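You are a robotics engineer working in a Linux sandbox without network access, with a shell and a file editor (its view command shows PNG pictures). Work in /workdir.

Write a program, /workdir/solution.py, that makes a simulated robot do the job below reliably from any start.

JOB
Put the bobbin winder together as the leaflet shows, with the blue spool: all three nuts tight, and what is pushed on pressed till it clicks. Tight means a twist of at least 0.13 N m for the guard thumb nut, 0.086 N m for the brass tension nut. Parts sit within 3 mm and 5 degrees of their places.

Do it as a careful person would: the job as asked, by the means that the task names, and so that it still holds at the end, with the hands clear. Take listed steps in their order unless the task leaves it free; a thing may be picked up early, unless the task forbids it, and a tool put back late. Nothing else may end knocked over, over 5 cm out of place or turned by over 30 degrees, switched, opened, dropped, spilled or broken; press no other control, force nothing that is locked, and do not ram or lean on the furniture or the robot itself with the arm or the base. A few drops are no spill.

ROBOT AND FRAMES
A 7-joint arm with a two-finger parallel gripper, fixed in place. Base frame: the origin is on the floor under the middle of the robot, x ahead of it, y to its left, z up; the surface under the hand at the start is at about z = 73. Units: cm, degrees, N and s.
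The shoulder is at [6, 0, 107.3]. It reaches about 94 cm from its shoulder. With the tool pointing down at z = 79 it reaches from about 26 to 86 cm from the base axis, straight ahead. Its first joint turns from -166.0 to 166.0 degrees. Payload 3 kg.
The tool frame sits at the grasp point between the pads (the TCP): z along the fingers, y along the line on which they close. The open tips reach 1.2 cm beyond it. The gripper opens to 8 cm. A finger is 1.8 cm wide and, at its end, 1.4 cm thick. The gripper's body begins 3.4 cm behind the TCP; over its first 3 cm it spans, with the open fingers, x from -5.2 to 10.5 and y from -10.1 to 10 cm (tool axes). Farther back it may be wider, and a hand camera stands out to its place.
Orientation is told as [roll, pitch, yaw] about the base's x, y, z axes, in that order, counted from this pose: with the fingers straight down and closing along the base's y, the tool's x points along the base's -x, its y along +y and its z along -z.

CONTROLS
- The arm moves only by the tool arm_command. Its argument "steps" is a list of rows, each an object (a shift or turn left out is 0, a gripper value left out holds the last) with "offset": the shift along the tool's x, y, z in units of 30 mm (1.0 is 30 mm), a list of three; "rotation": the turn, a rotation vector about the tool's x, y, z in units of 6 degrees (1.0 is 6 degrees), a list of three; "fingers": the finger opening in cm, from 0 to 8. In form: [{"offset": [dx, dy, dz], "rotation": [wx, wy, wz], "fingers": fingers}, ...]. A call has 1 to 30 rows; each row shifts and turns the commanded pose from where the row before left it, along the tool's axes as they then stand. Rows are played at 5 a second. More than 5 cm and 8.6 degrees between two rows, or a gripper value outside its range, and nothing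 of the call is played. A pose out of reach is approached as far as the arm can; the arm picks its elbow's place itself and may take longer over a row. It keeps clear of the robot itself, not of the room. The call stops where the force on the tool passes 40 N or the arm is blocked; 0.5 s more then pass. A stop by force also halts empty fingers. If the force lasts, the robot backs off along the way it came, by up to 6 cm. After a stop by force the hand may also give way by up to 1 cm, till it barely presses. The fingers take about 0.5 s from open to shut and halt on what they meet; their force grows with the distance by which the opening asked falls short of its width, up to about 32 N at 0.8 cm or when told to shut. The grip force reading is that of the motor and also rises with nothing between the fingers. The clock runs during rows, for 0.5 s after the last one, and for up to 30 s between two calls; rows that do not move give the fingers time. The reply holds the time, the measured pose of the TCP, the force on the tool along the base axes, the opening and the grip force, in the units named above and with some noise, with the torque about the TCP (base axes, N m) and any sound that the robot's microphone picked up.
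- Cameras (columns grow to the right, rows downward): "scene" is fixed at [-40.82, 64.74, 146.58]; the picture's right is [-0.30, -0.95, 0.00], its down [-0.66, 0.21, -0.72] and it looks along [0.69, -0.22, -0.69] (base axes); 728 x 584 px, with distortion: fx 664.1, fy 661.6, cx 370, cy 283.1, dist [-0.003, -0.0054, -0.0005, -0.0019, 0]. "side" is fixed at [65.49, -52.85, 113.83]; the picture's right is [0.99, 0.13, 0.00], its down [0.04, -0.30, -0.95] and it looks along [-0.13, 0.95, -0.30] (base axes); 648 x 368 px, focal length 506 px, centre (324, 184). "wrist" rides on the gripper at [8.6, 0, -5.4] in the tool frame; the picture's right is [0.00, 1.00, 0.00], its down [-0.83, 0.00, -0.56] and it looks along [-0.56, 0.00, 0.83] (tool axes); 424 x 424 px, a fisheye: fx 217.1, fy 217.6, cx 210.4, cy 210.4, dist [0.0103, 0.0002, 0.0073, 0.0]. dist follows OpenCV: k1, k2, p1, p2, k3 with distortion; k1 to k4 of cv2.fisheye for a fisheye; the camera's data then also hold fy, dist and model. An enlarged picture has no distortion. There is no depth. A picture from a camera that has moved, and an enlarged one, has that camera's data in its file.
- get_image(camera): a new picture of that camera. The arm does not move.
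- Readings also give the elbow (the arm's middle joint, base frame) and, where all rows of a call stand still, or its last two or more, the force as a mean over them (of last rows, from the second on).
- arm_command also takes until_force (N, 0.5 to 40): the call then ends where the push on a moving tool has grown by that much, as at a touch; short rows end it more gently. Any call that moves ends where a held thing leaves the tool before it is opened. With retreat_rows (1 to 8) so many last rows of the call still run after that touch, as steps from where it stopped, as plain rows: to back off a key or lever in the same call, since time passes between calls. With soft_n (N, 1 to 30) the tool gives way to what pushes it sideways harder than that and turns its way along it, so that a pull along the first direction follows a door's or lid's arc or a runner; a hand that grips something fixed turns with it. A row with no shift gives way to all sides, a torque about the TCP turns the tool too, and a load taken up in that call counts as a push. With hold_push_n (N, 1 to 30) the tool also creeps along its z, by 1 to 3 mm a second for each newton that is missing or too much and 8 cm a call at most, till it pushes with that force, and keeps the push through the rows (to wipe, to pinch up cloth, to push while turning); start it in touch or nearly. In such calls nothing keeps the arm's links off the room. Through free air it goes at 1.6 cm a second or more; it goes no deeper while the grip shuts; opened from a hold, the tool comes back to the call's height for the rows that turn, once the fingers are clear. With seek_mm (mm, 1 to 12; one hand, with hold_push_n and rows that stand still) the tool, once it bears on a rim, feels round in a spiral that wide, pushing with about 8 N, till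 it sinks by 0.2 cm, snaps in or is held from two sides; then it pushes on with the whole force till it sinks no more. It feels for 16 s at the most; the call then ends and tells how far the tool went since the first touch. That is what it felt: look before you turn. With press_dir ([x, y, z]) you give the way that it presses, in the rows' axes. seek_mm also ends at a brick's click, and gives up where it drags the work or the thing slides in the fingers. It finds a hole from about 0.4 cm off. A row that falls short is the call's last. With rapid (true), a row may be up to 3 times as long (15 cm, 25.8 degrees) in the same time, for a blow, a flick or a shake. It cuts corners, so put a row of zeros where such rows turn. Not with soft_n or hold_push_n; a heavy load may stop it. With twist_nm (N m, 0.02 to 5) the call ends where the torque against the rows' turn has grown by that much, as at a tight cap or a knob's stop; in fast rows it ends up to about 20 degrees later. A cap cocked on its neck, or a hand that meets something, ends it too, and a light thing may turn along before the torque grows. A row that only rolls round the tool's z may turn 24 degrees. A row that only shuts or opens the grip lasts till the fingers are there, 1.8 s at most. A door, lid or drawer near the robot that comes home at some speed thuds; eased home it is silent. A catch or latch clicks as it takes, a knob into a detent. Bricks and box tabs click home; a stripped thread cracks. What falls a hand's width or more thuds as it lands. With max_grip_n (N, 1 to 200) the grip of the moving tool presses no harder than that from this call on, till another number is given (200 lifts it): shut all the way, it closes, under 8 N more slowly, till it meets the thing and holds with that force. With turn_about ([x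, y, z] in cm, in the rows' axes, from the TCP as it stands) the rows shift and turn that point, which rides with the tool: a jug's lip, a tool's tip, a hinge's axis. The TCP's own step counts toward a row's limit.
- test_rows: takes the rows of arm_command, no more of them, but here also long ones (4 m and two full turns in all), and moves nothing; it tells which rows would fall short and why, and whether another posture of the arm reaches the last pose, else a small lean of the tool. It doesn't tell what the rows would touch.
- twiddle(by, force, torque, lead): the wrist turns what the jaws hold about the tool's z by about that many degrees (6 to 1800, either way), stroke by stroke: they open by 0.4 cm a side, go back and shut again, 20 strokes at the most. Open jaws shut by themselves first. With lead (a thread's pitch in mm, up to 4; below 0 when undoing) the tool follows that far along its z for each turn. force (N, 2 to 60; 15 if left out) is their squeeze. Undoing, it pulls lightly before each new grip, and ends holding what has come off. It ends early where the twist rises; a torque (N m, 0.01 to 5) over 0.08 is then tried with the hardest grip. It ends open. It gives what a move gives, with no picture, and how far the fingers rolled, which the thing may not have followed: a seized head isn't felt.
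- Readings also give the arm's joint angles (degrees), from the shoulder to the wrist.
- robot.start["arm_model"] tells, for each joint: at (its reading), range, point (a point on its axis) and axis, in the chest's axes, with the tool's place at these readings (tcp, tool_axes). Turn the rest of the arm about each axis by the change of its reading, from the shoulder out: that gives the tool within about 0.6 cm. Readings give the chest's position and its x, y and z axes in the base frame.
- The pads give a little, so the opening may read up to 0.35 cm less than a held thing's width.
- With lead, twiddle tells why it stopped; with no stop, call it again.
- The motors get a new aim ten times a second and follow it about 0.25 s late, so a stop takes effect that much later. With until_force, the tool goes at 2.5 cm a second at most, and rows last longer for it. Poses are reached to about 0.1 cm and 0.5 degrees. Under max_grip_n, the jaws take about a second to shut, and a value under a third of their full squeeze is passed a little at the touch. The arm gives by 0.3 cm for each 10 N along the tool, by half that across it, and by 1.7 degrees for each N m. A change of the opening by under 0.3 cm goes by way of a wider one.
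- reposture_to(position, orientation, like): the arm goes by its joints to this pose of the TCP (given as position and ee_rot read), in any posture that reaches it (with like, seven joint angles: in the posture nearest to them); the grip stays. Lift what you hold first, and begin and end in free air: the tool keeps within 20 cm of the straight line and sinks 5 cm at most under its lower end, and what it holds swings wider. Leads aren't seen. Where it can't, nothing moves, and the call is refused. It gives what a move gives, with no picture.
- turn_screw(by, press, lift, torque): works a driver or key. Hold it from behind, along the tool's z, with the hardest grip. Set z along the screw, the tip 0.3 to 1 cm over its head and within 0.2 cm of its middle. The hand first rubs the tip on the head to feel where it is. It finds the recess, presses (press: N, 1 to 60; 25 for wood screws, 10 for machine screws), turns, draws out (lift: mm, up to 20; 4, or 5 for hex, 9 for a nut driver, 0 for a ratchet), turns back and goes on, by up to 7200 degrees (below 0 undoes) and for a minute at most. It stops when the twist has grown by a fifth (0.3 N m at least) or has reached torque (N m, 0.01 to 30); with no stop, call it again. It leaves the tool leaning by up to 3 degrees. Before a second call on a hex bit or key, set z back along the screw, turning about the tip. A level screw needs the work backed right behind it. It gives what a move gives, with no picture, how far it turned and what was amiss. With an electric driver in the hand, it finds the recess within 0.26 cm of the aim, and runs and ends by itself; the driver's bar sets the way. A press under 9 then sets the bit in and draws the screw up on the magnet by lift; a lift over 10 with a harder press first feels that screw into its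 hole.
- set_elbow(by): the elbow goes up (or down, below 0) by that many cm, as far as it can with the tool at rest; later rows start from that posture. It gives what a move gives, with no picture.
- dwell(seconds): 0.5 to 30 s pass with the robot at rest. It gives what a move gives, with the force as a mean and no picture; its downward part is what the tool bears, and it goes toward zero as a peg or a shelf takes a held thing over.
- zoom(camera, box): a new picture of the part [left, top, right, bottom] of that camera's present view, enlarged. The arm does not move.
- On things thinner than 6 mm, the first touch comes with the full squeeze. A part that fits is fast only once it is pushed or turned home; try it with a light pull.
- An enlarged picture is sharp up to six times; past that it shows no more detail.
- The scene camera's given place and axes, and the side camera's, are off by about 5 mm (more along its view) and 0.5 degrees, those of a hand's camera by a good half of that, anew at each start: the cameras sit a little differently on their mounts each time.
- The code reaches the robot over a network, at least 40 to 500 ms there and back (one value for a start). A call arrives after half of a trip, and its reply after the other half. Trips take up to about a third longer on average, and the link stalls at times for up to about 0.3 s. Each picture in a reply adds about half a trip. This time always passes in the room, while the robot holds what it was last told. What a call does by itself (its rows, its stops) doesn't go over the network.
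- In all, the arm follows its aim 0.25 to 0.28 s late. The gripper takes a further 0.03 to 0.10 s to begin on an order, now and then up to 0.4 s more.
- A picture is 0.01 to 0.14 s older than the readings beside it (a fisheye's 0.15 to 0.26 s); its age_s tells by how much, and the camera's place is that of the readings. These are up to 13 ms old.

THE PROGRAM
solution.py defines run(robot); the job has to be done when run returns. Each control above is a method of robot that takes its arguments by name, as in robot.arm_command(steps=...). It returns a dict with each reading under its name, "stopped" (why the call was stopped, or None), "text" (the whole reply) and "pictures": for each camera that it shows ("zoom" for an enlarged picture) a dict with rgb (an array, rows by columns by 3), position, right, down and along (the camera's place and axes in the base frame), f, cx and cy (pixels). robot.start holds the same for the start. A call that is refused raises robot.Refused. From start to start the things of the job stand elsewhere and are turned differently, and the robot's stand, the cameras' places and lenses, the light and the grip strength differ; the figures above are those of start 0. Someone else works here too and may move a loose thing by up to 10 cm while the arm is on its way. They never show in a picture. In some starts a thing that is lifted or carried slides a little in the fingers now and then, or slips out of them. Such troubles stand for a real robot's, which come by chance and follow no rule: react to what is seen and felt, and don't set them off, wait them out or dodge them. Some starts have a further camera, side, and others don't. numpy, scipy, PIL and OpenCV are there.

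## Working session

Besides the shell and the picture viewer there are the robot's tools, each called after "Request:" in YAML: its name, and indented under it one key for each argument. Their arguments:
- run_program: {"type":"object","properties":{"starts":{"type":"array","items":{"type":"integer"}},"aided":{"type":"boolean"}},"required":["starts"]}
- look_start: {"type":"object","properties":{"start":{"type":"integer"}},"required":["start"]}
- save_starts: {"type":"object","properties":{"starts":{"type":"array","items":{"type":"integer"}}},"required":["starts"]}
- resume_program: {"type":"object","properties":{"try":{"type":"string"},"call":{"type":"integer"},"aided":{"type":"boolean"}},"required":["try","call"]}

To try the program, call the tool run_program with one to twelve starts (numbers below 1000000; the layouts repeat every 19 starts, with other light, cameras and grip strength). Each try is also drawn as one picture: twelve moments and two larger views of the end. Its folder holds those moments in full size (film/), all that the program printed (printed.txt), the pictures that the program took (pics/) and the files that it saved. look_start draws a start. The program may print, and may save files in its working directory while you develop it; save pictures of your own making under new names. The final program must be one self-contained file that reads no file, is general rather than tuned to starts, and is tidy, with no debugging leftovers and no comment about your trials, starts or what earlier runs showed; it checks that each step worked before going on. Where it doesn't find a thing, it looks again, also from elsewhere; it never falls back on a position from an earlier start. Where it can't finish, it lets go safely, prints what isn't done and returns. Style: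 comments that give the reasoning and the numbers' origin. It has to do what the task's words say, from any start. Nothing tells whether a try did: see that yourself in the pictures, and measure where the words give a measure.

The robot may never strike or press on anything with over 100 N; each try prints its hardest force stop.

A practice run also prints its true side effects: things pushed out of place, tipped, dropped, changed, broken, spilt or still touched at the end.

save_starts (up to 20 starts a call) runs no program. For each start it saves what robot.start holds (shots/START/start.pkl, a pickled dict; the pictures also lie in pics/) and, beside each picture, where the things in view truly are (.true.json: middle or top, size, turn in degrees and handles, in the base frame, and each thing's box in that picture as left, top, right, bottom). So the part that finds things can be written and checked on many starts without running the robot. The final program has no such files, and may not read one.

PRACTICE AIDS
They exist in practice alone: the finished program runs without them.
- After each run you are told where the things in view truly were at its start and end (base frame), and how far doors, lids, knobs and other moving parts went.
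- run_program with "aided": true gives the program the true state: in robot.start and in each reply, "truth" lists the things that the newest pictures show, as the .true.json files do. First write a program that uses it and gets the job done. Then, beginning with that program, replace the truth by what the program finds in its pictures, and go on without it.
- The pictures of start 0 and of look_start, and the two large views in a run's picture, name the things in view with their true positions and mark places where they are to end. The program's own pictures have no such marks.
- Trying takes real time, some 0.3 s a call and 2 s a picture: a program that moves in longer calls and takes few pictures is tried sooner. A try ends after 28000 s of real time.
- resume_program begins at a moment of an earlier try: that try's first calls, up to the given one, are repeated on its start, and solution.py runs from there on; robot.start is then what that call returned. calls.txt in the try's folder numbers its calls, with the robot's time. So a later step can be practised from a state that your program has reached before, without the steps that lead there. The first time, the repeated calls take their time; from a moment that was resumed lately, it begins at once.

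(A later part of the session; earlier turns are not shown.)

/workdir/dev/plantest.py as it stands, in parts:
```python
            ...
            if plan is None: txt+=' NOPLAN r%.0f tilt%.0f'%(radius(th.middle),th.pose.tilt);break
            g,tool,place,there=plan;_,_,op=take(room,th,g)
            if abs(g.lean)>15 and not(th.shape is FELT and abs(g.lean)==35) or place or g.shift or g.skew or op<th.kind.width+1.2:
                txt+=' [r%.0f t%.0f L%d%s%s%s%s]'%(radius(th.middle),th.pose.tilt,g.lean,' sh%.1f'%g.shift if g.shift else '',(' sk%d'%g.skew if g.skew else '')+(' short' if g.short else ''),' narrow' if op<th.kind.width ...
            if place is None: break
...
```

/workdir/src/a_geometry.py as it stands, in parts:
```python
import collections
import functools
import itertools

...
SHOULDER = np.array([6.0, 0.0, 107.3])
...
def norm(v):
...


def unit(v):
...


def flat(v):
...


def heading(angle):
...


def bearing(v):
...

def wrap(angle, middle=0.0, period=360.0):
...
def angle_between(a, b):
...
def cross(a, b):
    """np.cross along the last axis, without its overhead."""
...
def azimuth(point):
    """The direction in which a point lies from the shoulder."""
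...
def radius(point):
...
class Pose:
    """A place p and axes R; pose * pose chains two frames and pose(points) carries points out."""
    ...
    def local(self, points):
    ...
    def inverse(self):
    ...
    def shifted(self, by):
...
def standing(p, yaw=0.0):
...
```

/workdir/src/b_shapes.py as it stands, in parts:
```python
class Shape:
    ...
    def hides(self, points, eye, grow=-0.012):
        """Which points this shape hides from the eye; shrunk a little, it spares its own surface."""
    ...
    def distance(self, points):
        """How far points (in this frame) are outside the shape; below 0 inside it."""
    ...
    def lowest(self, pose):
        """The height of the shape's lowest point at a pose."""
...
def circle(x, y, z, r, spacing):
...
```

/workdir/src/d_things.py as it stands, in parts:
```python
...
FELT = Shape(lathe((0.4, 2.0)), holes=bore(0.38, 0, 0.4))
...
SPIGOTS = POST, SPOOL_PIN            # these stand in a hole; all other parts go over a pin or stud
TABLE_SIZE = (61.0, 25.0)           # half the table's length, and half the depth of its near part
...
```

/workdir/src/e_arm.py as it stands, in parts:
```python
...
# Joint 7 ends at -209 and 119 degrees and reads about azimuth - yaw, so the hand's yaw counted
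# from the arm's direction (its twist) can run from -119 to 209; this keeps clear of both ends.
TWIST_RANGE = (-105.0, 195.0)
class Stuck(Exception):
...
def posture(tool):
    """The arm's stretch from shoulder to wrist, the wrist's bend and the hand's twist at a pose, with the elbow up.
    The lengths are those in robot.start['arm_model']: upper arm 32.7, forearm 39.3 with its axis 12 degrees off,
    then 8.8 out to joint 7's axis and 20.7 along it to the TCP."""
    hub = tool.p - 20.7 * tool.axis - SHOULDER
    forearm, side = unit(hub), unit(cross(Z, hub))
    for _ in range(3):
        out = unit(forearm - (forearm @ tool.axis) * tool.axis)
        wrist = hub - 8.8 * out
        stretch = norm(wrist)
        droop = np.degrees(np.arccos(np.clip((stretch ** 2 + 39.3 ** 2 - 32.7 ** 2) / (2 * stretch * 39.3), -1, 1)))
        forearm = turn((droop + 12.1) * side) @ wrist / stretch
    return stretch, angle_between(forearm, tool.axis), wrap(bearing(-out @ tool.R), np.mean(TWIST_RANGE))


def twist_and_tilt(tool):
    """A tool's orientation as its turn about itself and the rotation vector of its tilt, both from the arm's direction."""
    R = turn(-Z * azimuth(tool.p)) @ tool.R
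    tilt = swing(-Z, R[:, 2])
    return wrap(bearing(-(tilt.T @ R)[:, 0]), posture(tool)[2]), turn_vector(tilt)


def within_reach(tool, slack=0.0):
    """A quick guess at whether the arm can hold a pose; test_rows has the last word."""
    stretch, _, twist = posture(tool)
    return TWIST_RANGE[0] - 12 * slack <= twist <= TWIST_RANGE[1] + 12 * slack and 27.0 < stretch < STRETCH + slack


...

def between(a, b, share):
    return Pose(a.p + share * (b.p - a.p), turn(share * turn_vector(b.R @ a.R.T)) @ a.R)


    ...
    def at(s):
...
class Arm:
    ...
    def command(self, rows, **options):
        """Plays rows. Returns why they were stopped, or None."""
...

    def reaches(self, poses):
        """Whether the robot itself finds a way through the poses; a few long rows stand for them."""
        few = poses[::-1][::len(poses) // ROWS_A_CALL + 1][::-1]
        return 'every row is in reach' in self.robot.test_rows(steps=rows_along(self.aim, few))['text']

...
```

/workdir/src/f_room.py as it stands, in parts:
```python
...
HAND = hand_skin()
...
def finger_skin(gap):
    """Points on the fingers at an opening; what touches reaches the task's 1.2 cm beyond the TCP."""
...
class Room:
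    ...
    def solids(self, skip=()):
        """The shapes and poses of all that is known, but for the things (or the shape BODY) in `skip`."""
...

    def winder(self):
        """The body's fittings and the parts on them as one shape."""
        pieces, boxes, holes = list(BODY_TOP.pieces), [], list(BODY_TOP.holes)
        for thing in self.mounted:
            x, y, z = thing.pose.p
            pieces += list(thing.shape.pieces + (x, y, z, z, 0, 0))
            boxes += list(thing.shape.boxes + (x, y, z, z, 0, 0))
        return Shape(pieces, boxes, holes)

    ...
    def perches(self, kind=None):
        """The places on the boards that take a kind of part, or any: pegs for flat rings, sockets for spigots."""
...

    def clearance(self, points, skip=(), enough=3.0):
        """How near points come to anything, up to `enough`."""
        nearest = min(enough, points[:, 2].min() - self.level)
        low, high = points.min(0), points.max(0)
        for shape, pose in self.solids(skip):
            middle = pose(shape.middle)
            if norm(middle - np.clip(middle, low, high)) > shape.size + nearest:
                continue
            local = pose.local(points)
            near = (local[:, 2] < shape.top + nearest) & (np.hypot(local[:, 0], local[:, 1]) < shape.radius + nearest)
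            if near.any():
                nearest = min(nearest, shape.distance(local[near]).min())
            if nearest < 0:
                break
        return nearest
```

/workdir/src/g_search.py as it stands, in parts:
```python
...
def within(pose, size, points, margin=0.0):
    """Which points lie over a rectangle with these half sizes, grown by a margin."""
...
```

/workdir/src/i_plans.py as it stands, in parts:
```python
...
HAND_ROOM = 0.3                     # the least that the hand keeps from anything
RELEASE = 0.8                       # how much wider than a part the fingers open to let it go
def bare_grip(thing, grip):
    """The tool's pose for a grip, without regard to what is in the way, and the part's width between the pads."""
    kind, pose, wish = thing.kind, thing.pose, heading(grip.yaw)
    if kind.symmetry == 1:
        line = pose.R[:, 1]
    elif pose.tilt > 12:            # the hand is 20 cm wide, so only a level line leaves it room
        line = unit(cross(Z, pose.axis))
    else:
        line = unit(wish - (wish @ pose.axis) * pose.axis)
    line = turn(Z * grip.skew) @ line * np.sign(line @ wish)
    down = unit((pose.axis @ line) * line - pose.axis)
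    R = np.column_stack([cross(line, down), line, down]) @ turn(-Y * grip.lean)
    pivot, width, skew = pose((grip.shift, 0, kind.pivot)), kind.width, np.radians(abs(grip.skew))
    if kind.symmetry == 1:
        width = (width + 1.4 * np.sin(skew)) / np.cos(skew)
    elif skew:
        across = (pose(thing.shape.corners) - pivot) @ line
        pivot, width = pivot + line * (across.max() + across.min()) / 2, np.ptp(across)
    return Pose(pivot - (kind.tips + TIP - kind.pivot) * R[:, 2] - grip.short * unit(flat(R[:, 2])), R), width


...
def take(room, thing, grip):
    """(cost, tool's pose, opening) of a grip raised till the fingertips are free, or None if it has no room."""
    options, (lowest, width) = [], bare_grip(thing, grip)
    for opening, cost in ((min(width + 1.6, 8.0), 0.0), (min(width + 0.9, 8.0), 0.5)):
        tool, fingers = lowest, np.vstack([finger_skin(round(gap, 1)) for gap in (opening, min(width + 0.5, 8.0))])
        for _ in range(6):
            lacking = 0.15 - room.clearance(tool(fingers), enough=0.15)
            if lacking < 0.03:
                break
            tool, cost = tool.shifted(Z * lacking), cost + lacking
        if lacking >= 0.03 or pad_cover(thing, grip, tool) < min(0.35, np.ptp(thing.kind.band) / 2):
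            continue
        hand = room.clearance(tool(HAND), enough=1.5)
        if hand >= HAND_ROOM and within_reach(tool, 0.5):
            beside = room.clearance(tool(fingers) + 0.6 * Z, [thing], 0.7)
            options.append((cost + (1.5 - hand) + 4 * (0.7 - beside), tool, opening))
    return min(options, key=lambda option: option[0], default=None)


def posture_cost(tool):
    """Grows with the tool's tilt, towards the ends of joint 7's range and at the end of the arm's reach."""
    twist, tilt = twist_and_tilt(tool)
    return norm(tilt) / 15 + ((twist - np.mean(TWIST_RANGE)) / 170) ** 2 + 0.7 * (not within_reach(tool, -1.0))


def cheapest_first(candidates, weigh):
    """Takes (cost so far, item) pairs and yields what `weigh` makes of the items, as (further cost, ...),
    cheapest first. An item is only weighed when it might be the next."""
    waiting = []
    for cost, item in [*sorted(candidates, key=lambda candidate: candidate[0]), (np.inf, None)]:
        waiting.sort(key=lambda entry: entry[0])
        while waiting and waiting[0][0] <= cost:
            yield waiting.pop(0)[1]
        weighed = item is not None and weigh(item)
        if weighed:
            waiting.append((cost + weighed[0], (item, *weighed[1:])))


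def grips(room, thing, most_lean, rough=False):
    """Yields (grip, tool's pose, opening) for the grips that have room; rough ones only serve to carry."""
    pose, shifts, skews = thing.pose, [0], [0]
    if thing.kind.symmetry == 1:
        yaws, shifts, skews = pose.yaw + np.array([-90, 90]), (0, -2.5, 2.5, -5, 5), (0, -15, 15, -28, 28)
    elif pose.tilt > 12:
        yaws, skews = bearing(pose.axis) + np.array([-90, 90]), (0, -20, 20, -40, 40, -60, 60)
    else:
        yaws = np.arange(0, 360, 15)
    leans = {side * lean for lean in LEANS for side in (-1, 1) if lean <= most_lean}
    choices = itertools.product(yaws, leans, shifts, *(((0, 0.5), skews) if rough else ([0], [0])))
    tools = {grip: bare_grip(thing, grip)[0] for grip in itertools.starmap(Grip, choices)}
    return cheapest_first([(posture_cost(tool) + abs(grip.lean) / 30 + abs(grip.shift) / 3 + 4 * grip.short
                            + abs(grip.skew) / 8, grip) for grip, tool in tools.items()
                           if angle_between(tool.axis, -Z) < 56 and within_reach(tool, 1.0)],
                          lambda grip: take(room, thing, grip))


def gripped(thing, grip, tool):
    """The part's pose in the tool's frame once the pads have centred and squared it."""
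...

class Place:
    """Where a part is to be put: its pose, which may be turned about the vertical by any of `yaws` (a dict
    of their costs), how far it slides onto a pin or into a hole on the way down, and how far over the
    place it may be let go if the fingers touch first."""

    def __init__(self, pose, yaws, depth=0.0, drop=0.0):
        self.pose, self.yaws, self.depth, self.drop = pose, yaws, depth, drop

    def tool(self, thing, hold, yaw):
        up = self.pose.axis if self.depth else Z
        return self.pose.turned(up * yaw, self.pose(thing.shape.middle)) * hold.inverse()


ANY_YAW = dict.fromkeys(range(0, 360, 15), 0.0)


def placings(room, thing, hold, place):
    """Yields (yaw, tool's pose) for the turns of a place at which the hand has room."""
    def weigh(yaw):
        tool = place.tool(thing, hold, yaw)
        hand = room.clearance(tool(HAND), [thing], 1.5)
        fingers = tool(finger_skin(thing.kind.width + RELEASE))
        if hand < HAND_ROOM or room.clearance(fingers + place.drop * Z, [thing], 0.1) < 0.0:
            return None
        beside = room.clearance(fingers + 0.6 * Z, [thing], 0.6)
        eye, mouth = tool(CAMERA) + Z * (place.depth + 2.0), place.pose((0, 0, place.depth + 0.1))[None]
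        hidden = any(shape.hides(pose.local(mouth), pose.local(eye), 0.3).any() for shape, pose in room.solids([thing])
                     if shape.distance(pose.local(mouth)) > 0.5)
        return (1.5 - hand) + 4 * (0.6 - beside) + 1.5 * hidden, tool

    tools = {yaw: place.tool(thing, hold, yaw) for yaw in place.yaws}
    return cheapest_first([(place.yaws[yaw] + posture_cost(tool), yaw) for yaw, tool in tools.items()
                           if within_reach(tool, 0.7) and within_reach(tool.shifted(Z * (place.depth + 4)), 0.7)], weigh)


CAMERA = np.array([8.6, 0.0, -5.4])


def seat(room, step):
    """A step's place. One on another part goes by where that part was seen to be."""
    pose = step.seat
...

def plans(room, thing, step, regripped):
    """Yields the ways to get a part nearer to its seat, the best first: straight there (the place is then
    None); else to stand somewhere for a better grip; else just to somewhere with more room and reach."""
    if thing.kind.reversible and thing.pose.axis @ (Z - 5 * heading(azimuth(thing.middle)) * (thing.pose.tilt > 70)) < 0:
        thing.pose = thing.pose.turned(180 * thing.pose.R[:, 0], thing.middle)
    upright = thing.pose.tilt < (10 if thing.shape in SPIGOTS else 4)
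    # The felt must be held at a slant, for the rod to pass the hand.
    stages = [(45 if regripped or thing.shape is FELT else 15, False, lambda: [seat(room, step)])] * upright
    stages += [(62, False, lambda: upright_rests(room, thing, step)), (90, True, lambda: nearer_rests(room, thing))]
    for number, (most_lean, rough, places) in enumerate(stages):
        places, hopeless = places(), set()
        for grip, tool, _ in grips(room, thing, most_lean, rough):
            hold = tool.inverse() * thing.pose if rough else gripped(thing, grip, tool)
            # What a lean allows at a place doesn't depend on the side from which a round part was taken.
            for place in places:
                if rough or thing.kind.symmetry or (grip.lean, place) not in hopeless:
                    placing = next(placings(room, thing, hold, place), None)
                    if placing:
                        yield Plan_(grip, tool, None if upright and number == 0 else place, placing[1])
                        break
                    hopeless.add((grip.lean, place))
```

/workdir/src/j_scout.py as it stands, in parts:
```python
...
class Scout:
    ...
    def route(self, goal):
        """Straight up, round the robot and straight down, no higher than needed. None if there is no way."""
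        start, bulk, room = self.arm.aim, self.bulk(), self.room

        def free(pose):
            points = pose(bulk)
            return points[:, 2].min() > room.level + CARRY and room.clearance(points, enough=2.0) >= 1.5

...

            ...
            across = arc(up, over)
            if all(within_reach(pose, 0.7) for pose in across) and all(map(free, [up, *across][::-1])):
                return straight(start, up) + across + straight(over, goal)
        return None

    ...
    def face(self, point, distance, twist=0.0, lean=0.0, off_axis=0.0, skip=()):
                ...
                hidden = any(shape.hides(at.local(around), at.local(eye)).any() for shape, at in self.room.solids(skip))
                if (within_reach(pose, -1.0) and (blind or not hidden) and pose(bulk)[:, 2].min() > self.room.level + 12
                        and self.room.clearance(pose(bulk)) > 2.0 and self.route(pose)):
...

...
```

```bash
cd /workdir; python3 - <<'E'
p='src/e_arm.py';s=open(p).read()
a=s.index("def within_reach");b=s.index("def between")
s=s[:a]+'''def within_reach(tool, spare=0.0):
    """A quick guess at whether the arm reaches a pose with some cm to spare; test_rows has the last word."""
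    return 27.0 < posture(tool)[0] < 32.7 + 39.3 - spare


def easy_twist(tool):
    return TWIST_RANGE[0] <= posture(tool)[1] <= TWIST_RANGE[1]


'''+s[b:]
s=s.replace("The arm's stretch from shoulder to wrist, the wrist's bend and the hand's twist at a pose, with the elbow up.","The arm's stretch from shoulder to wrist and the hand's twist at a pose, with the elbow up.")
s=s.replace("return stretch, angle_between(forearm, tool.axis), wrap(","return stretch, wrap(").replace("posture(tool)[2]","posture(tool)[1]")
s=s.replace("can run from -119 to 209; this keeps clear of both ends.","can run from -119 to 209. Near the ends the arm swings its elbow aside.")
s=s.replace('''    def reaches(self''','''    def roll(self, by, **options):
        """Rolls the tool about itself, clockwise as seen from behind, in rows of up to 24 degrees."""
        count = int(abs(by) / 23.9) + 1
        return self.command([{'rotation': [0.0, 0.0, float(by) / count / 6]}] * count, **options)

    def raise_elbow(self):
        """An elbow that has swung aside stays there, and the forearm then comes near the leaflet."""
        hub = self.tool((0, 0, -20.7)) - SHOULDER
        if abs((np.array(self.reading['elbow']) - SHOULDER) @ unit(cross(Z, hub))) > 9.0:
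            with contextlib.suppress(self.robot.Refused):
                self.reading = self.robot.set_elbow(by=20)
                self.aim = self.tool

    def reaches(self''')
open(p,'w').write(s)
p='src/a_geometry.py';s=open(p).read();s=s.replace("import collections\n","import collections\nimport contextlib\n");open(p,'w').write(s)
p='src/j_scout.py';s=open(p).read()
s=s.replace("within_reach(pose, 0.7) for pose in across","within_reach(pose, -0.2) for pose in across").replace("if (within_reach(pose, -1.0) and (blind","if (within_reach(pose, 1.5) and easy_twist(pose) and (blind")
open(p,'w').write(s)

p='src/i_plans.py';s=open(p).read()
s=s.replace("down = unit((pose.axis @ line) * line - pose.axis)","up = Z if grip.skew else pose.axis\n    down = unit((up @ line) * line - up)")
s=s.replace("within_reach(tool, 0.5):","within_reach(tool):").replace("and within_reach(tool, 1.0)],","and within_reach(tool, -0.3)],")
s=s.replace("(0, -20, 20, -40, 40, -60, 60)","(0, -20, 20, -40, 40, -60, 60, 90)")
a=s.index("def posture_cost");b=s.index("def cheapest_first")
s=s[:a]+'''def posture_cost(tool):
    """Grows with the tool's tilt, towards the ends of joint 7's range and at the end of the arm's reach."""
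    stretch, twist = posture(tool)
    twist = abs(twist - np.mean(TWIST_RANGE)) / (np.ptp(TWIST_RANGE) / 2)
    return angle_between(tool.axis, -Z) / 15 + twist ** 2 + 20 * max(0.0, twist - 1) + max(0.0, stretch - 70.8)


'''+s[b:]
a=s.index("class Place:");
s=s[:a]+'''class Place:
    """Where a part is to be put. Its pose may be turned about the vertical by any of `yaws`, a dict of their
    costs. `depth` is how far it slides onto a pin or into a hole on the way down, or 0 on open ground."""

    def __init__(self, pose, yaws, depth=0.0):
        self.pose, self.yaws, self.depth = pose, yaws, depth

    def turned(self, thing, yaw):
        return self.pose.turned((self.pose.axis if self.depth else Z) * yaw, self.pose(thing.shape.middle))


ANY_YAW = dict.fromkeys(range(0, 360, 15), 0.0)
CAMERA = np.array([8.6, 0.0, -5.4])


def placings(room, thing, hold, place):
    """Yields (yaw, tool's pose) for the turns of a place at which the part and the hand have room."""
    def weigh(yaw):
        tool, pose = tools[yaw], place.turned(thing, yaw)
        hand = room.clearance(tool(HAND), [thing], 1.5)
        # On open ground it does no harm if the fingertips touch a little before the part.
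        fingers = tool(finger_skin(thing.kind.width + RELEASE)) + Z * (0.0 if place.depth else 0.3)
        if hand < HAND_ROOM or room.clearance(fingers, [thing], 0.1) < 0.0:
            return None
        cost = (1.5 - hand) + 4 * (0.6 - room.clearance(fingers + 0.6 * Z, [thing], 0.6))
        if not place.depth:
            return (cost, tool) if room.vacant(pose(thing.shape.points), thing) else None
        eye, mouth = tool(CAMERA) + Z * (place.depth + 2.0), pose((0, 0, place.depth + 0.1))[None]
        return cost + 1.5 * any(shape.hides(at.local(mouth), at.local(eye), 0.3).any() for shape, at in room.solids([thing])
                                if shape.distance(at.local(mouth)) > 0.5), tool

    tools = {yaw: place.turned(thing, yaw) * hold.inverse() for yaw in place.yaws}
    return cheapest_first([(place.yaws[yaw] + posture_cost(tool), yaw) for yaw, tool in tools.items()
                           if within_reach(tool) and within_reach(tool.shifted(Z * (place.depth + 4)))], weigh)


def seat(room, step):
    """A step's place. One on another part goes by where that part was seen to be."""
    pose = step.seat
    if step.on:
        base = room.base(step)
        pose = base.pose * Pose(Z * (step.seat.p[2] - base.pose.p[2]))
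    yaws = dict.fromkeys(range(0, 360, 360 // step.kind.symmetry), 0.0) if step.kind.symmetry else ANY_YAW
    return Place(room.body * pose, yaws, step.depth)


def open_spots(room, thing, count=10):
    """Level spots well within reach with room all round, the nearest first and none close to another."""
    spots = room.table([(x, y, 0) for x in np.arange(-54, 55, 2) for y in np.arange(-20, 21, 2)])
    around = np.vstack([circle(0, 0, 0, r, 0.8)[0] for r in np.linspace(0.5, min(thing.shape.size + 1.5, 4.0), 4)])
    chosen = []
    for spot in sorted(spots, key=lambda spot: norm(flat(spot - thing.middle)) + abs(radius(spot) - 57)):
        spot = flat(spot) + Z * room.ground(spot)
        if 42 < radius(spot) < 70 and all(norm(spot - other) > 4.5 for other in chosen) and room.vacant(spot + around, thing):
            chosen.append(spot)
            if len(chosen) == count:
                break
    return chosen


def upright_rests(room, thing, step):
    """Places where a part can stand while the hand takes a better grip."""
    if thing.shape in SPIGOTS:
        holes = [perch for perch in room.perches(thing.kind)
                 if all(norm(other.pose.p - perch.p) > 2.0 for other in room.loose if other is not thing and not other.lost)]
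        return [Place(pose, ANY_YAW, step.depth) for pose in [seat(room, step).pose, *holes] if radius(pose.p) < 77]
    # Set down at the twist that it will have on the body, a guard can be taken with any grip that serves there.
    twist = room.body.yaw - azimuth(room.body.p)
    yaws = {yaw: abs(wrap(yaw)) / 40 for yaw in ANY_YAW} if thing.kind.symmetry else ANY_YAW
    return [Place(standing(spot, azimuth(spot) + twist), yaws) for spot in open_spots(room, thing)]


def nearer_rests(room, thing):
    """Places for a part just as it lies. With its top towards the robot, the hand can best lean over it."""
    places = []
    for spot in open_spots(room, thing):
        pose = thing.pose.turned(Z * (azimuth(spot) + 180 - bearing(thing.pose.axis)))
        pose = pose.shifted(flat(spot - pose(thing.shape.middle)) + Z * (spot[2] - thing.shape.lowest(pose)))
        places.append(Place(pose, {yaw: abs(wrap(yaw)) / 20 * (pose.tilt > 45) for yaw in ANY_YAW}))
    return places


# The part's pose (one that is alike at both ends may be seen the other way up), how it is taken, where it
# goes (None for its seat) and the tool's pose there.
Move = collections.namedtuple('Move', 'pose grip tool place there rough')


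def moves(room, thing, step, regripped):
    """Yields the ways to get a part nearer to its seat, the best first: straight there; else to stand
    somewhere for a better grip; else just to somewhere with more room and reach."""
    poses = [thing.pose]
    if thing.kind.reversible:
        poses.append(thing.pose.turned(180 * thing.pose.R[:, 0], thing.middle))
        poses = sorted((pose for pose in poses if pose.tilt < 110), key=lambda pose: pose.axis @ heading(azimuth(pose.p)))
    # The tilt of a small, squat part in the fingers is hard to see, so it should be known from the start.
    upright = poses[0].tilt < (4 if thing.shape.squat and not thing.kind.symmetry else 12)
    # The felt must be held at a slant, for the rod to pass the hand.
    stages = [(45 if regripped or thing.shape is FELT else 15, False, lambda: [seat(room, step)])] * upright
    stages += [(62, False, lambda: upright_rests(room, thing, step)), (90, True, lambda: nearer_rests(room, thing))]
    for (number, (most_lean, rough, places)), pose in itertools.product(enumerate(stages), poses):
        thing.pose = pose
        places, hopeless = places(), set()
        for grip, tool, _ in grips(room, thing, most_lean, rough):
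            hold = tool.inverse() * pose if rough else gripped(thing, grip, tool)
            # What a lean allows at a place doesn't depend on the side from which a round part was taken.
            for place in places:
                if rough or thing.kind.symmetry or (grip.lean, place) not in hopeless:
                    placing = next(placings(room, thing, hold, place), None)
                    if placing:
                        yield Move(pose, grip, tool, None if upright and number == 0 else place, placing[1], rough)
                        break
                    hopeless.add((grip.lean, place))
'''
open(p,'w').write(s)
p='src/f_room.py';s=open(p).read()
s=s.replace('''    def winder(self):''','''    def base(self, step):
        """The mounted part on which a step's part goes, if any."""
        return next((thing for thing in self.mounted if thing.kind.name == step.on), None)

    def winder(self):''')
s=s.replace('''    def clearance(self''','''    def vacant(self, points, thing):
        """Whether the ground under points is level, on the table and free of all but one thing."""
        ground = self.ground(np.vstack([points + 0.4 * by for by in (X, -X, Y, -Y)]))
        floor = flat(points) + Z * ground[0]
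        return (np.ptp(ground) == 0 and within(self.table, TABLE_SIZE, floor, -2.5).all()
                and self.clearance(floor + 1.0 * Z, [thing], 1.0) > 0.95
                and all(np.linalg.norm(floor - other.middle, axis=1).min() > min(other.shape.size, 3.0) + 1.0
                        for other in self.loose if other is not thing and not other.lost))

    def clearance(self''')
open(p,'w').write(s)
s=open('dev/plantest.py').read()
s=s.replace("plans(room","moves(room").replace("g,tool,place,there=plan","_,g,tool,place,there,rough=plan")
s=s.replace("' ->rest t%.0f'%place.pose.tilt if place else '')","(' ->rest t%.0f'%place.pose.tilt if place else '')+('' if easy_twist(tool) and easy_twist(there) else ' TW %d %d'%(posture(tool)[1],posture(there)[1])))").replace("or place or g.shift","or place or not(easy_twist(tool) and easy_twist(there)) or g.shift")
open('dev/plantest.py','w').write(s)
E
(python3 dev/plantest.py 0 1 2 3 4 5 6 7 8 9 > /tmp/o1 2>&1 & python3 dev/plantest.py 10 11 12 13 14 15 16 17 18 > /tmp/o2 2>&1; wait); cat /tmp/o1 /tmp/o2
```

```text
0 3s seats r<=67 wheel guard [r81 t0 L0 sh2.5]; brass nut [r63 t33 L-35 ->rest t0]; blue spool [r60 t90 L45 ->rest t0]
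1 4s seats r<=63 bobbin [r43 t27 L-25 ->rest t0]; blue spool [r61 t90 L45 ->rest t0]
2 3s seats r<=54 drive wheel [r70 t11 L0 ->rest t0]; guide post [r67 t90 L-62 ->rest t0]
3 2s seats r<=63 
4 4s seats r<=63 drive wheel [r89 t0 L-45 ->rest t0]; guide post [r72 t90 L-62 ->rest t0]; bobbin [r85 t25 L-53 ->rest t0 TW 223 -27]
5 4s seats r<=64 wheel guard [r56 t0 L0 TW 12 -115]; guide post [r57 t90 L62 narrow ->rest t0]; spring NOPLAN r87 tilt0; spool cap [r71 t19 L-45 ->rest t0]
6 3s seats r<=68 wheel guard [r83 t5 L15 sh-5.0 TW 61 -109]; guide post [r70 t90 L62 ->rest t0]
7 4s seats r<=62 guide post [r62 t90 L0 sk20 ->rest t90] [r57 t90 L-62 ->rest t0]; spring [r87 t0 L-35 ->rest t0]; blue spool [r78 t90 L-62 ->rest t0]
8 3s seats r<=64 guide post [r58 t90 L0 sk20 ->rest t90] [r57 t90 L0 sk-20 ->rest t90] [r57 t90 L0 sk-20 ->rest t90] [r57 t90 L0 sk-20 ->rest t90]
9 2s seats r<=72 guide post [r85 t90 L-62 ->rest t0]
10 2s seats r<=60 wheel guard [r80 t6 L15 sh2.5]; guide post [r61 t90 L62 ->rest t0 TW 43 203]; spool cap [r53 t28 L-25 ->rest t0]
11 7s seats r<=75 wheel guard [r87 t0 L-35 sh-5.0 sk-15 ->rest t0]; guide post [r86 t90 L25 sk60 short ->rest t90] [r58 t90 L0 sk20 ->rest t90] [r58 t90 L0 sk20 ->rest t90] [r58 t90 L0 sk20 ->rest t90]; bobbin [r88 t0 L-35 ->rest t0]; spool cap [r81 t23 L35 ->rest t0]
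12 2s seats r<=57 guide post [r62 t90 L62 ->rest t0 TW 44 204]
13 2s seats r<=64 guide post [r50 t90 L62 ->rest t0]
14 3s seats r<=70 thumb nut [r85 t41 L70 ->rest t41]
15 3s seats r<=75 speed knob [r62 t25 L-25 ->rest t0]; bobbin [r73 t27 L25 ->rest t0]; brass nut [r85 t0 L-35 narrow ->rest t0 TW -105 45]
16 2s seats r<=60 wheel guard [r59 t0 L0 TW -5 -107]; guide post [r45 t90 L62 ->rest t0]
17 2s seats r<=77 guide post [r74 t90 L-62 ->rest t0]
18 3s seats r<=64 thumb nut [r66 t21 L15 ->rest t0]; guide post [r56 t90 L62 ->rest t0]
```

```bash
cd /workdir && wc -l src/*.py dev/*.py && cat src/a_geometry.py src/b_shapes.py
```

```text
   123 src/a_geometry.py
   142 src/b_shapes.py
   251 src/c_vision.py
   141 src/d_things.py
   162 src/e_arm.py
   106 src/f_room.py
   108 src/g_search.py
   242 src/h_parts.py
   222 src/i_plans.py
   151 src/j_scout.py
    56 dev/base0.py
     4 dev/chk.py
    27 dev/data.py
    46 dev/hooks.py
    29 dev/lib.py
    15 dev/mont.py
    41 dev/parts_fit.py
    31 dev/pfit.py
    19 dev/plantest.py
    21 dev/replay.py
    18 dev/rooms.py
     5 dev/weak.py
  1960 total
import collections
import contextlib
import functools
import itertools

import cv2
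import numpy as np
from scipy.optimize import linear_sum_assignment
from scipy.spatial.transform import Rotation

cv2.setNumThreads(1)

# ----------------------------------------------------------------------------------------------
# Geometry. Lengths are in cm and angles in degrees throughout.
# ----------------------------------------------------------------------------------------------

X, Y, Z = np.eye(3)
SHOULDER = np.array([6.0, 0.0, 107.3])
TOOL_DOWN = np.diag([-1.0, 1.0, -1.0])      # the tool's axes at roll = pitch = yaw = 0


def norm(v):
    return float(np.linalg.norm(v))


def unit(v):
    return np.asarray(v, float) / max(norm(v), 1e-12)


def flat(v):
    return np.asarray(v, float) * (1, 1, 0)


def heading(angle):
    return np.array([np.cos(np.radians(angle)), np.sin(np.radians(angle)), 0.0])


def bearing(v):
    return float(np.degrees(np.arctan2(v[1], v[0])))


def wrap(angle, middle=0.0, period=360.0):
    return (angle - middle + period / 2) % period - period / 2 + middle


def angle_between(a, b):
    return float(np.degrees(np.arccos(np.clip(unit(a) @ unit(b), -1, 1))))


def cross(a, b):
    """np.cross along the last axis, without its overhead."""
    return a[..., [1, 2, 0]] * b[..., [2, 0, 1]] - a[..., [2, 0, 1]] * b[..., [1, 2, 0]]


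def turn(vector):
    """The rotation matrix of a rotation vector."""
    return cv2.Rodrigues(np.radians(np.asarray(vector, float)))[0]


def turn_vector(matrix):
    return Rotation.from_matrix(matrix).as_rotvec(degrees=True)


def swing(a, b):
    """The shortest rotation that takes direction a to direction b."""
    axis = cross(unit(a), unit(b))
    if norm(axis) < 1e-9:
        axis = cross(unit(a), X if abs(unit(a)[0]) < 0.9 else Y)
    return turn(unit(axis) * angle_between(a, b))


def azimuth(point):
    """The direction in which a point lies from the shoulder."""
    return bearing(point - SHOULDER)


def radius(point):
    return norm(flat(point - SHOULDER))


class Pose:
    """A place p and axes R; pose * pose chains two frames and pose(points) carries points out."""

    def __init__(self, p=(0, 0, 0), R=np.eye(3)):
        self.p, self.R = np.array(p, float), np.array(R, float)

    def __call__(self, points):
        return np.asarray(points, float) @ self.R.T + self.p

    def __mul__(self, other):
        return Pose(self(other.p), self.R @ other.R)

    def local(self, points):
        return (np.asarray(points, float) - self.p) @ self.R

    def inverse(self):
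        return Pose(-self.p @ self.R, self.R.T)

    def shifted(self, by):
        return Pose(self.p + by, self.R)

    def turned(self, vector, about=None):
        """This pose turned by a rotation vector (outer axes) about a point, by default its own."""
        about, R = self.p if about is None else about, turn(vector)
        return Pose(about + R @ (self.p - about), R @ self.R)

    @property
    def axis(self):
        return self.R[:, 2]

    @property
    def tilt(self):
        return angle_between(self.axis, Z)

    @property
    def yaw(self):
        return bearing(self.R[:, 0])


def standing(p, yaw=0.0):
    return Pose(p, turn(Z * yaw))


class Shape:
    """A thing's form in its own frame, z up: round pieces, boxes and the holes in their faces.

    pieces: (x, y, bottom, top, radius at the bottom, radius at the top)
    boxes:  (x, y, bottom, top, half length, half width)
    holes:  (x, y, z, radius, +1 in an upper face or -1 in a lower one)
    wires:  (points, tangents) of further lines that show in a picture
    """

    def __init__(self, pieces=(), boxes=(), holes=(), wires=(), spacing=0.16):
        self.pieces = np.array(pieces, float).reshape(-1, 6)
        self.boxes = np.array(boxes, float).reshape(-1, 6)
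        self.holes = np.array(holes, float).reshape(-1, 5)
        # Wires hide nothing, but they are in the hand's way like a round piece.
        self.bounds = np.vstack([self.pieces, *[(0, 0, p[:, 2].min(), p[:, 2].max(), *[np.hypot(*p.T[:2]).max()] * 2)
                                                for p, _ in wires]])
        solids = np.vstack([self.bounds, self.boxes])
        self.bottom, self.top = solids[:, 2].min(), solids[:, 3].max()
        self.radius = max([np.hypot(x, y) + max(a, b) for x, y, _, _, a, b in self.pieces]
                          + [np.hypot(abs(x) + a, abs(y) + b) for x, y, _, _, a, b in self.boxes])
        self.middle = Z * (self.bottom + self.top) / 2
        self.squat = self.top - self.bottom < 2.8 * self.radius
        self.size = float(np.hypot(self.radius, (self.top - self.bottom) / 2))

        ring = np.array([heading(a) for a in range(0, 360, 18)])
        hulls = [np.vstack([(x, y, z0) + r0 * ring, (x, y, z1) + r1 * ring]) for x, y, z0, z1, r0, r1 in self.pieces]
        hulls += [np.array(list(itertools.product((x - a, x + a), (y - b, y + b), (z0, z1))))
                  for x, y, z0, z1, a, b in self.boxes]
        hulls += [points for points, _ in wires]
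        self.corners, self.splits = np.vstack(hulls), np.cumsum([len(hull) for hull in hulls[:-1]], dtype=int)

        rims = {(x, y, z, r) for x, y, z0, z1, r0, r1 in self.pieces for z, r in ((z0, r0), (z1, r1))}
        lines = [(*circle(*rim, spacing), 0) for rim in sorted(rims)]
        lines += [(*circle(x, y, z, r, spacing / 2), side) for x, y, z, r, side in self.holes]
        lines += [(*box_edges(*box, 3 * spacing), 0) for box in self.boxes]
        lines += [(points, tangents, 0) for points, tangents in wires]
        self.points = np.vstack([line[0] for line in lines])
        self.tangents = np.vstack([line[1] for line in lines])
        self.sides = np.concatenate([np.full(len(line[0]), line[2]) for line in lines])

        # The flanks' outlines depend on the eye, so only their heights and radii are laid out here.
        flanks = []
        for x, y, z0, z1, r0, r1 in self.pieces:
            count = int((z1 - z0) / spacing)
            flanks += [(x, y, z0 + s * (z1 - z0), r0 + s * (r1 - r0), (r1 - r0) / (z1 - z0), side)
                       for s in (np.arange(count) + 0.5) / max(count, 1) for side in (-1, 1)]
        self.flanks = np.array(flanks).reshape(-1, 6)

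    def edges(self, eye):
        """Points and tangents of the lines that an eye (in this frame) sees."""
        x, y, z, r, slope, side = self.flanks.T
        dx, dy = eye[0] - x, eye[1] - y
        grazing = (r + slope * (eye[2] - z)) / np.maximum(np.hypot(dx, dy), 1e-6)
        a = np.arctan2(dy, dx) + side * np.arccos(np.clip(grazing, -1, 1))
        outline = np.stack([x + r * np.cos(a), y + r * np.sin(a), z], 1)
        along = np.stack([slope * np.cos(a), slope * np.sin(a), np.ones_like(a)], 1)
        keep = np.abs(grazing) < 1
        facing = self.sides * (eye[2] - self.points[:, 2]) >= 0
        points = np.vstack([self.points[facing], outline[keep]])
        tangents = np.vstack([self.tangents[facing], along[keep]])
        seen = ~self.hides(points, eye)
        return points[seen], tangents[seen]

    def hides(self, points, eye, grow=-0.012):
        """Which points this shape hides from the eye; shrunk a little, it spares its own surface."""
        ray = eye - points
        ray = np.where(np.abs(ray) < 1e-9, 1e-9, ray)
        hidden = np.zeros(len(points), bool)

        def slab(k, low, high):
            a, b = (low - points[:, k:k + 1]) / ray[:, k:k + 1], (high - points[:, k:k + 1]) / ray[:, k:k + 1]
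            return np.minimum(a, b), np.maximum(a, b)

        if len(self.pieces):
            x, y, z0, z1, r0, r1 = self.pieces.T
            enter, leave = slab(2, z0 - grow / 4, z1 + grow / 4)
            enter, leave = np.maximum(enter, 0), np.minimum(leave, 1)
            dx, dy, u, v = points[:, :1] - x, points[:, 1:2] - y, ray[:, :1], ray[:, 1:2]
            t = np.clip(-(dx * u + dy * v) / (u * u + v * v), enter, leave)
            r = r0 + (r1 - r0) * np.clip((points[:, 2:] + t * ray[:, 2:] - z0) / (z1 - z0), 0, 1)
            hidden |= ((enter < leave) & (np.hypot(dx + t * u, dy + t * v) < r + grow)).any(1)
        if len(self.boxes):
            x, y, z0, z1, a, b = self.boxes.T
            spans = [slab(0, x - a - grow, x + a + grow), slab(1, y - b - grow, y + b + grow),
                     slab(2, z0 - grow, z1 + grow)]
            enter = np.maximum(np.max([s[0] for s in spans], 0), 0)
            hidden |= (enter < np.minimum(np.min([s[1] for s in spans], 0), 1)).any(1)
        return hidden

    def distance(self, points):
        """How far points (in this frame) are outside the shape; below 0 inside it."""
        px, py, pz = (points[..., k, None] for k in range(3))
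        nearest = np.full(points.shape[:-1], np.inf)
        if len(self.bounds):
            x, y, z0, z1, r0, r1 = self.bounds.T
            out = [np.hypot(px - x, py - y) - np.maximum(r0, r1), np.maximum(z0 - pz, pz - z1)]
            nearest = np.minimum(nearest, corner_distance(out).min(-1))
        if len(self.boxes):
            x, y, z0, z1, a, b = self.boxes.T
            out = [np.abs(px - x) - a, np.abs(py - y) - b, np.maximum(z0 - pz, pz - z1)]
            nearest = np.minimum(nearest, corner_distance(out).min(-1))
        return nearest

    def lowest(self, pose):
        """The height of the shape's lowest point at a pose."""
        return float(pose(self.corners)[:, 2].min())


def corner_distance(outside):
    """The distance from a solid, given how far a point is outside each of its square faces."""
    worst = np.maximum.reduce(outside)
    return np.where(worst > 0, np.sqrt(sum(np.maximum(d, 0) ** 2 for d in outside)), worst)


def circle(x, y, z, r, spacing):
    a = np.linspace(0, 2 * np.pi, max(10, int(2 * np.pi * r / spacing)), endpoint=False)
    return (np.stack([x + r * np.cos(a), y + r * np.sin(a), np.full_like(a, z)], 1),
            np.stack([-np.sin(a), np.cos(a), np.zeros_like(a)], 1))


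def box_edges(x, y, z0, z1, a, b, spacing):
    middle, half = np.array([x, y, (z0 + z1) / 2]), np.array([a, b, (z1 - z0) / 2])
    points, tangents = [], []
    for k, s, t in itertools.product(range(3), (-1, 1), (-1, 1)):
        count = max(1, int(2 * half[k] / spacing))
        edge = np.tile(np.roll([0.0, s, t], k), (count, 1))
        edge[:, k] = (2 * np.arange(count) + 1) / count - 1
        points.append(middle + edge * half)
        tangents.append(np.tile(np.eye(3)[k], (count, 1)))
    return np.vstack(points), np.vstack(tangents)


def lathe(*steps, at=(0.0, 0.0), start=0.0):
    """Round pieces stacked on each other; a step is (top, radius) or (top, radius, top radius)."""
    tops = [start] + [step[0] for step in steps]
    return [(*at, bottom, step[0], step[1], step[-1]) for bottom, step in zip(tops, steps)]


def bore(r, bottom, top):
    return [(0, 0, top, r, 1), (0, 0, bottom, r, -1)]
```

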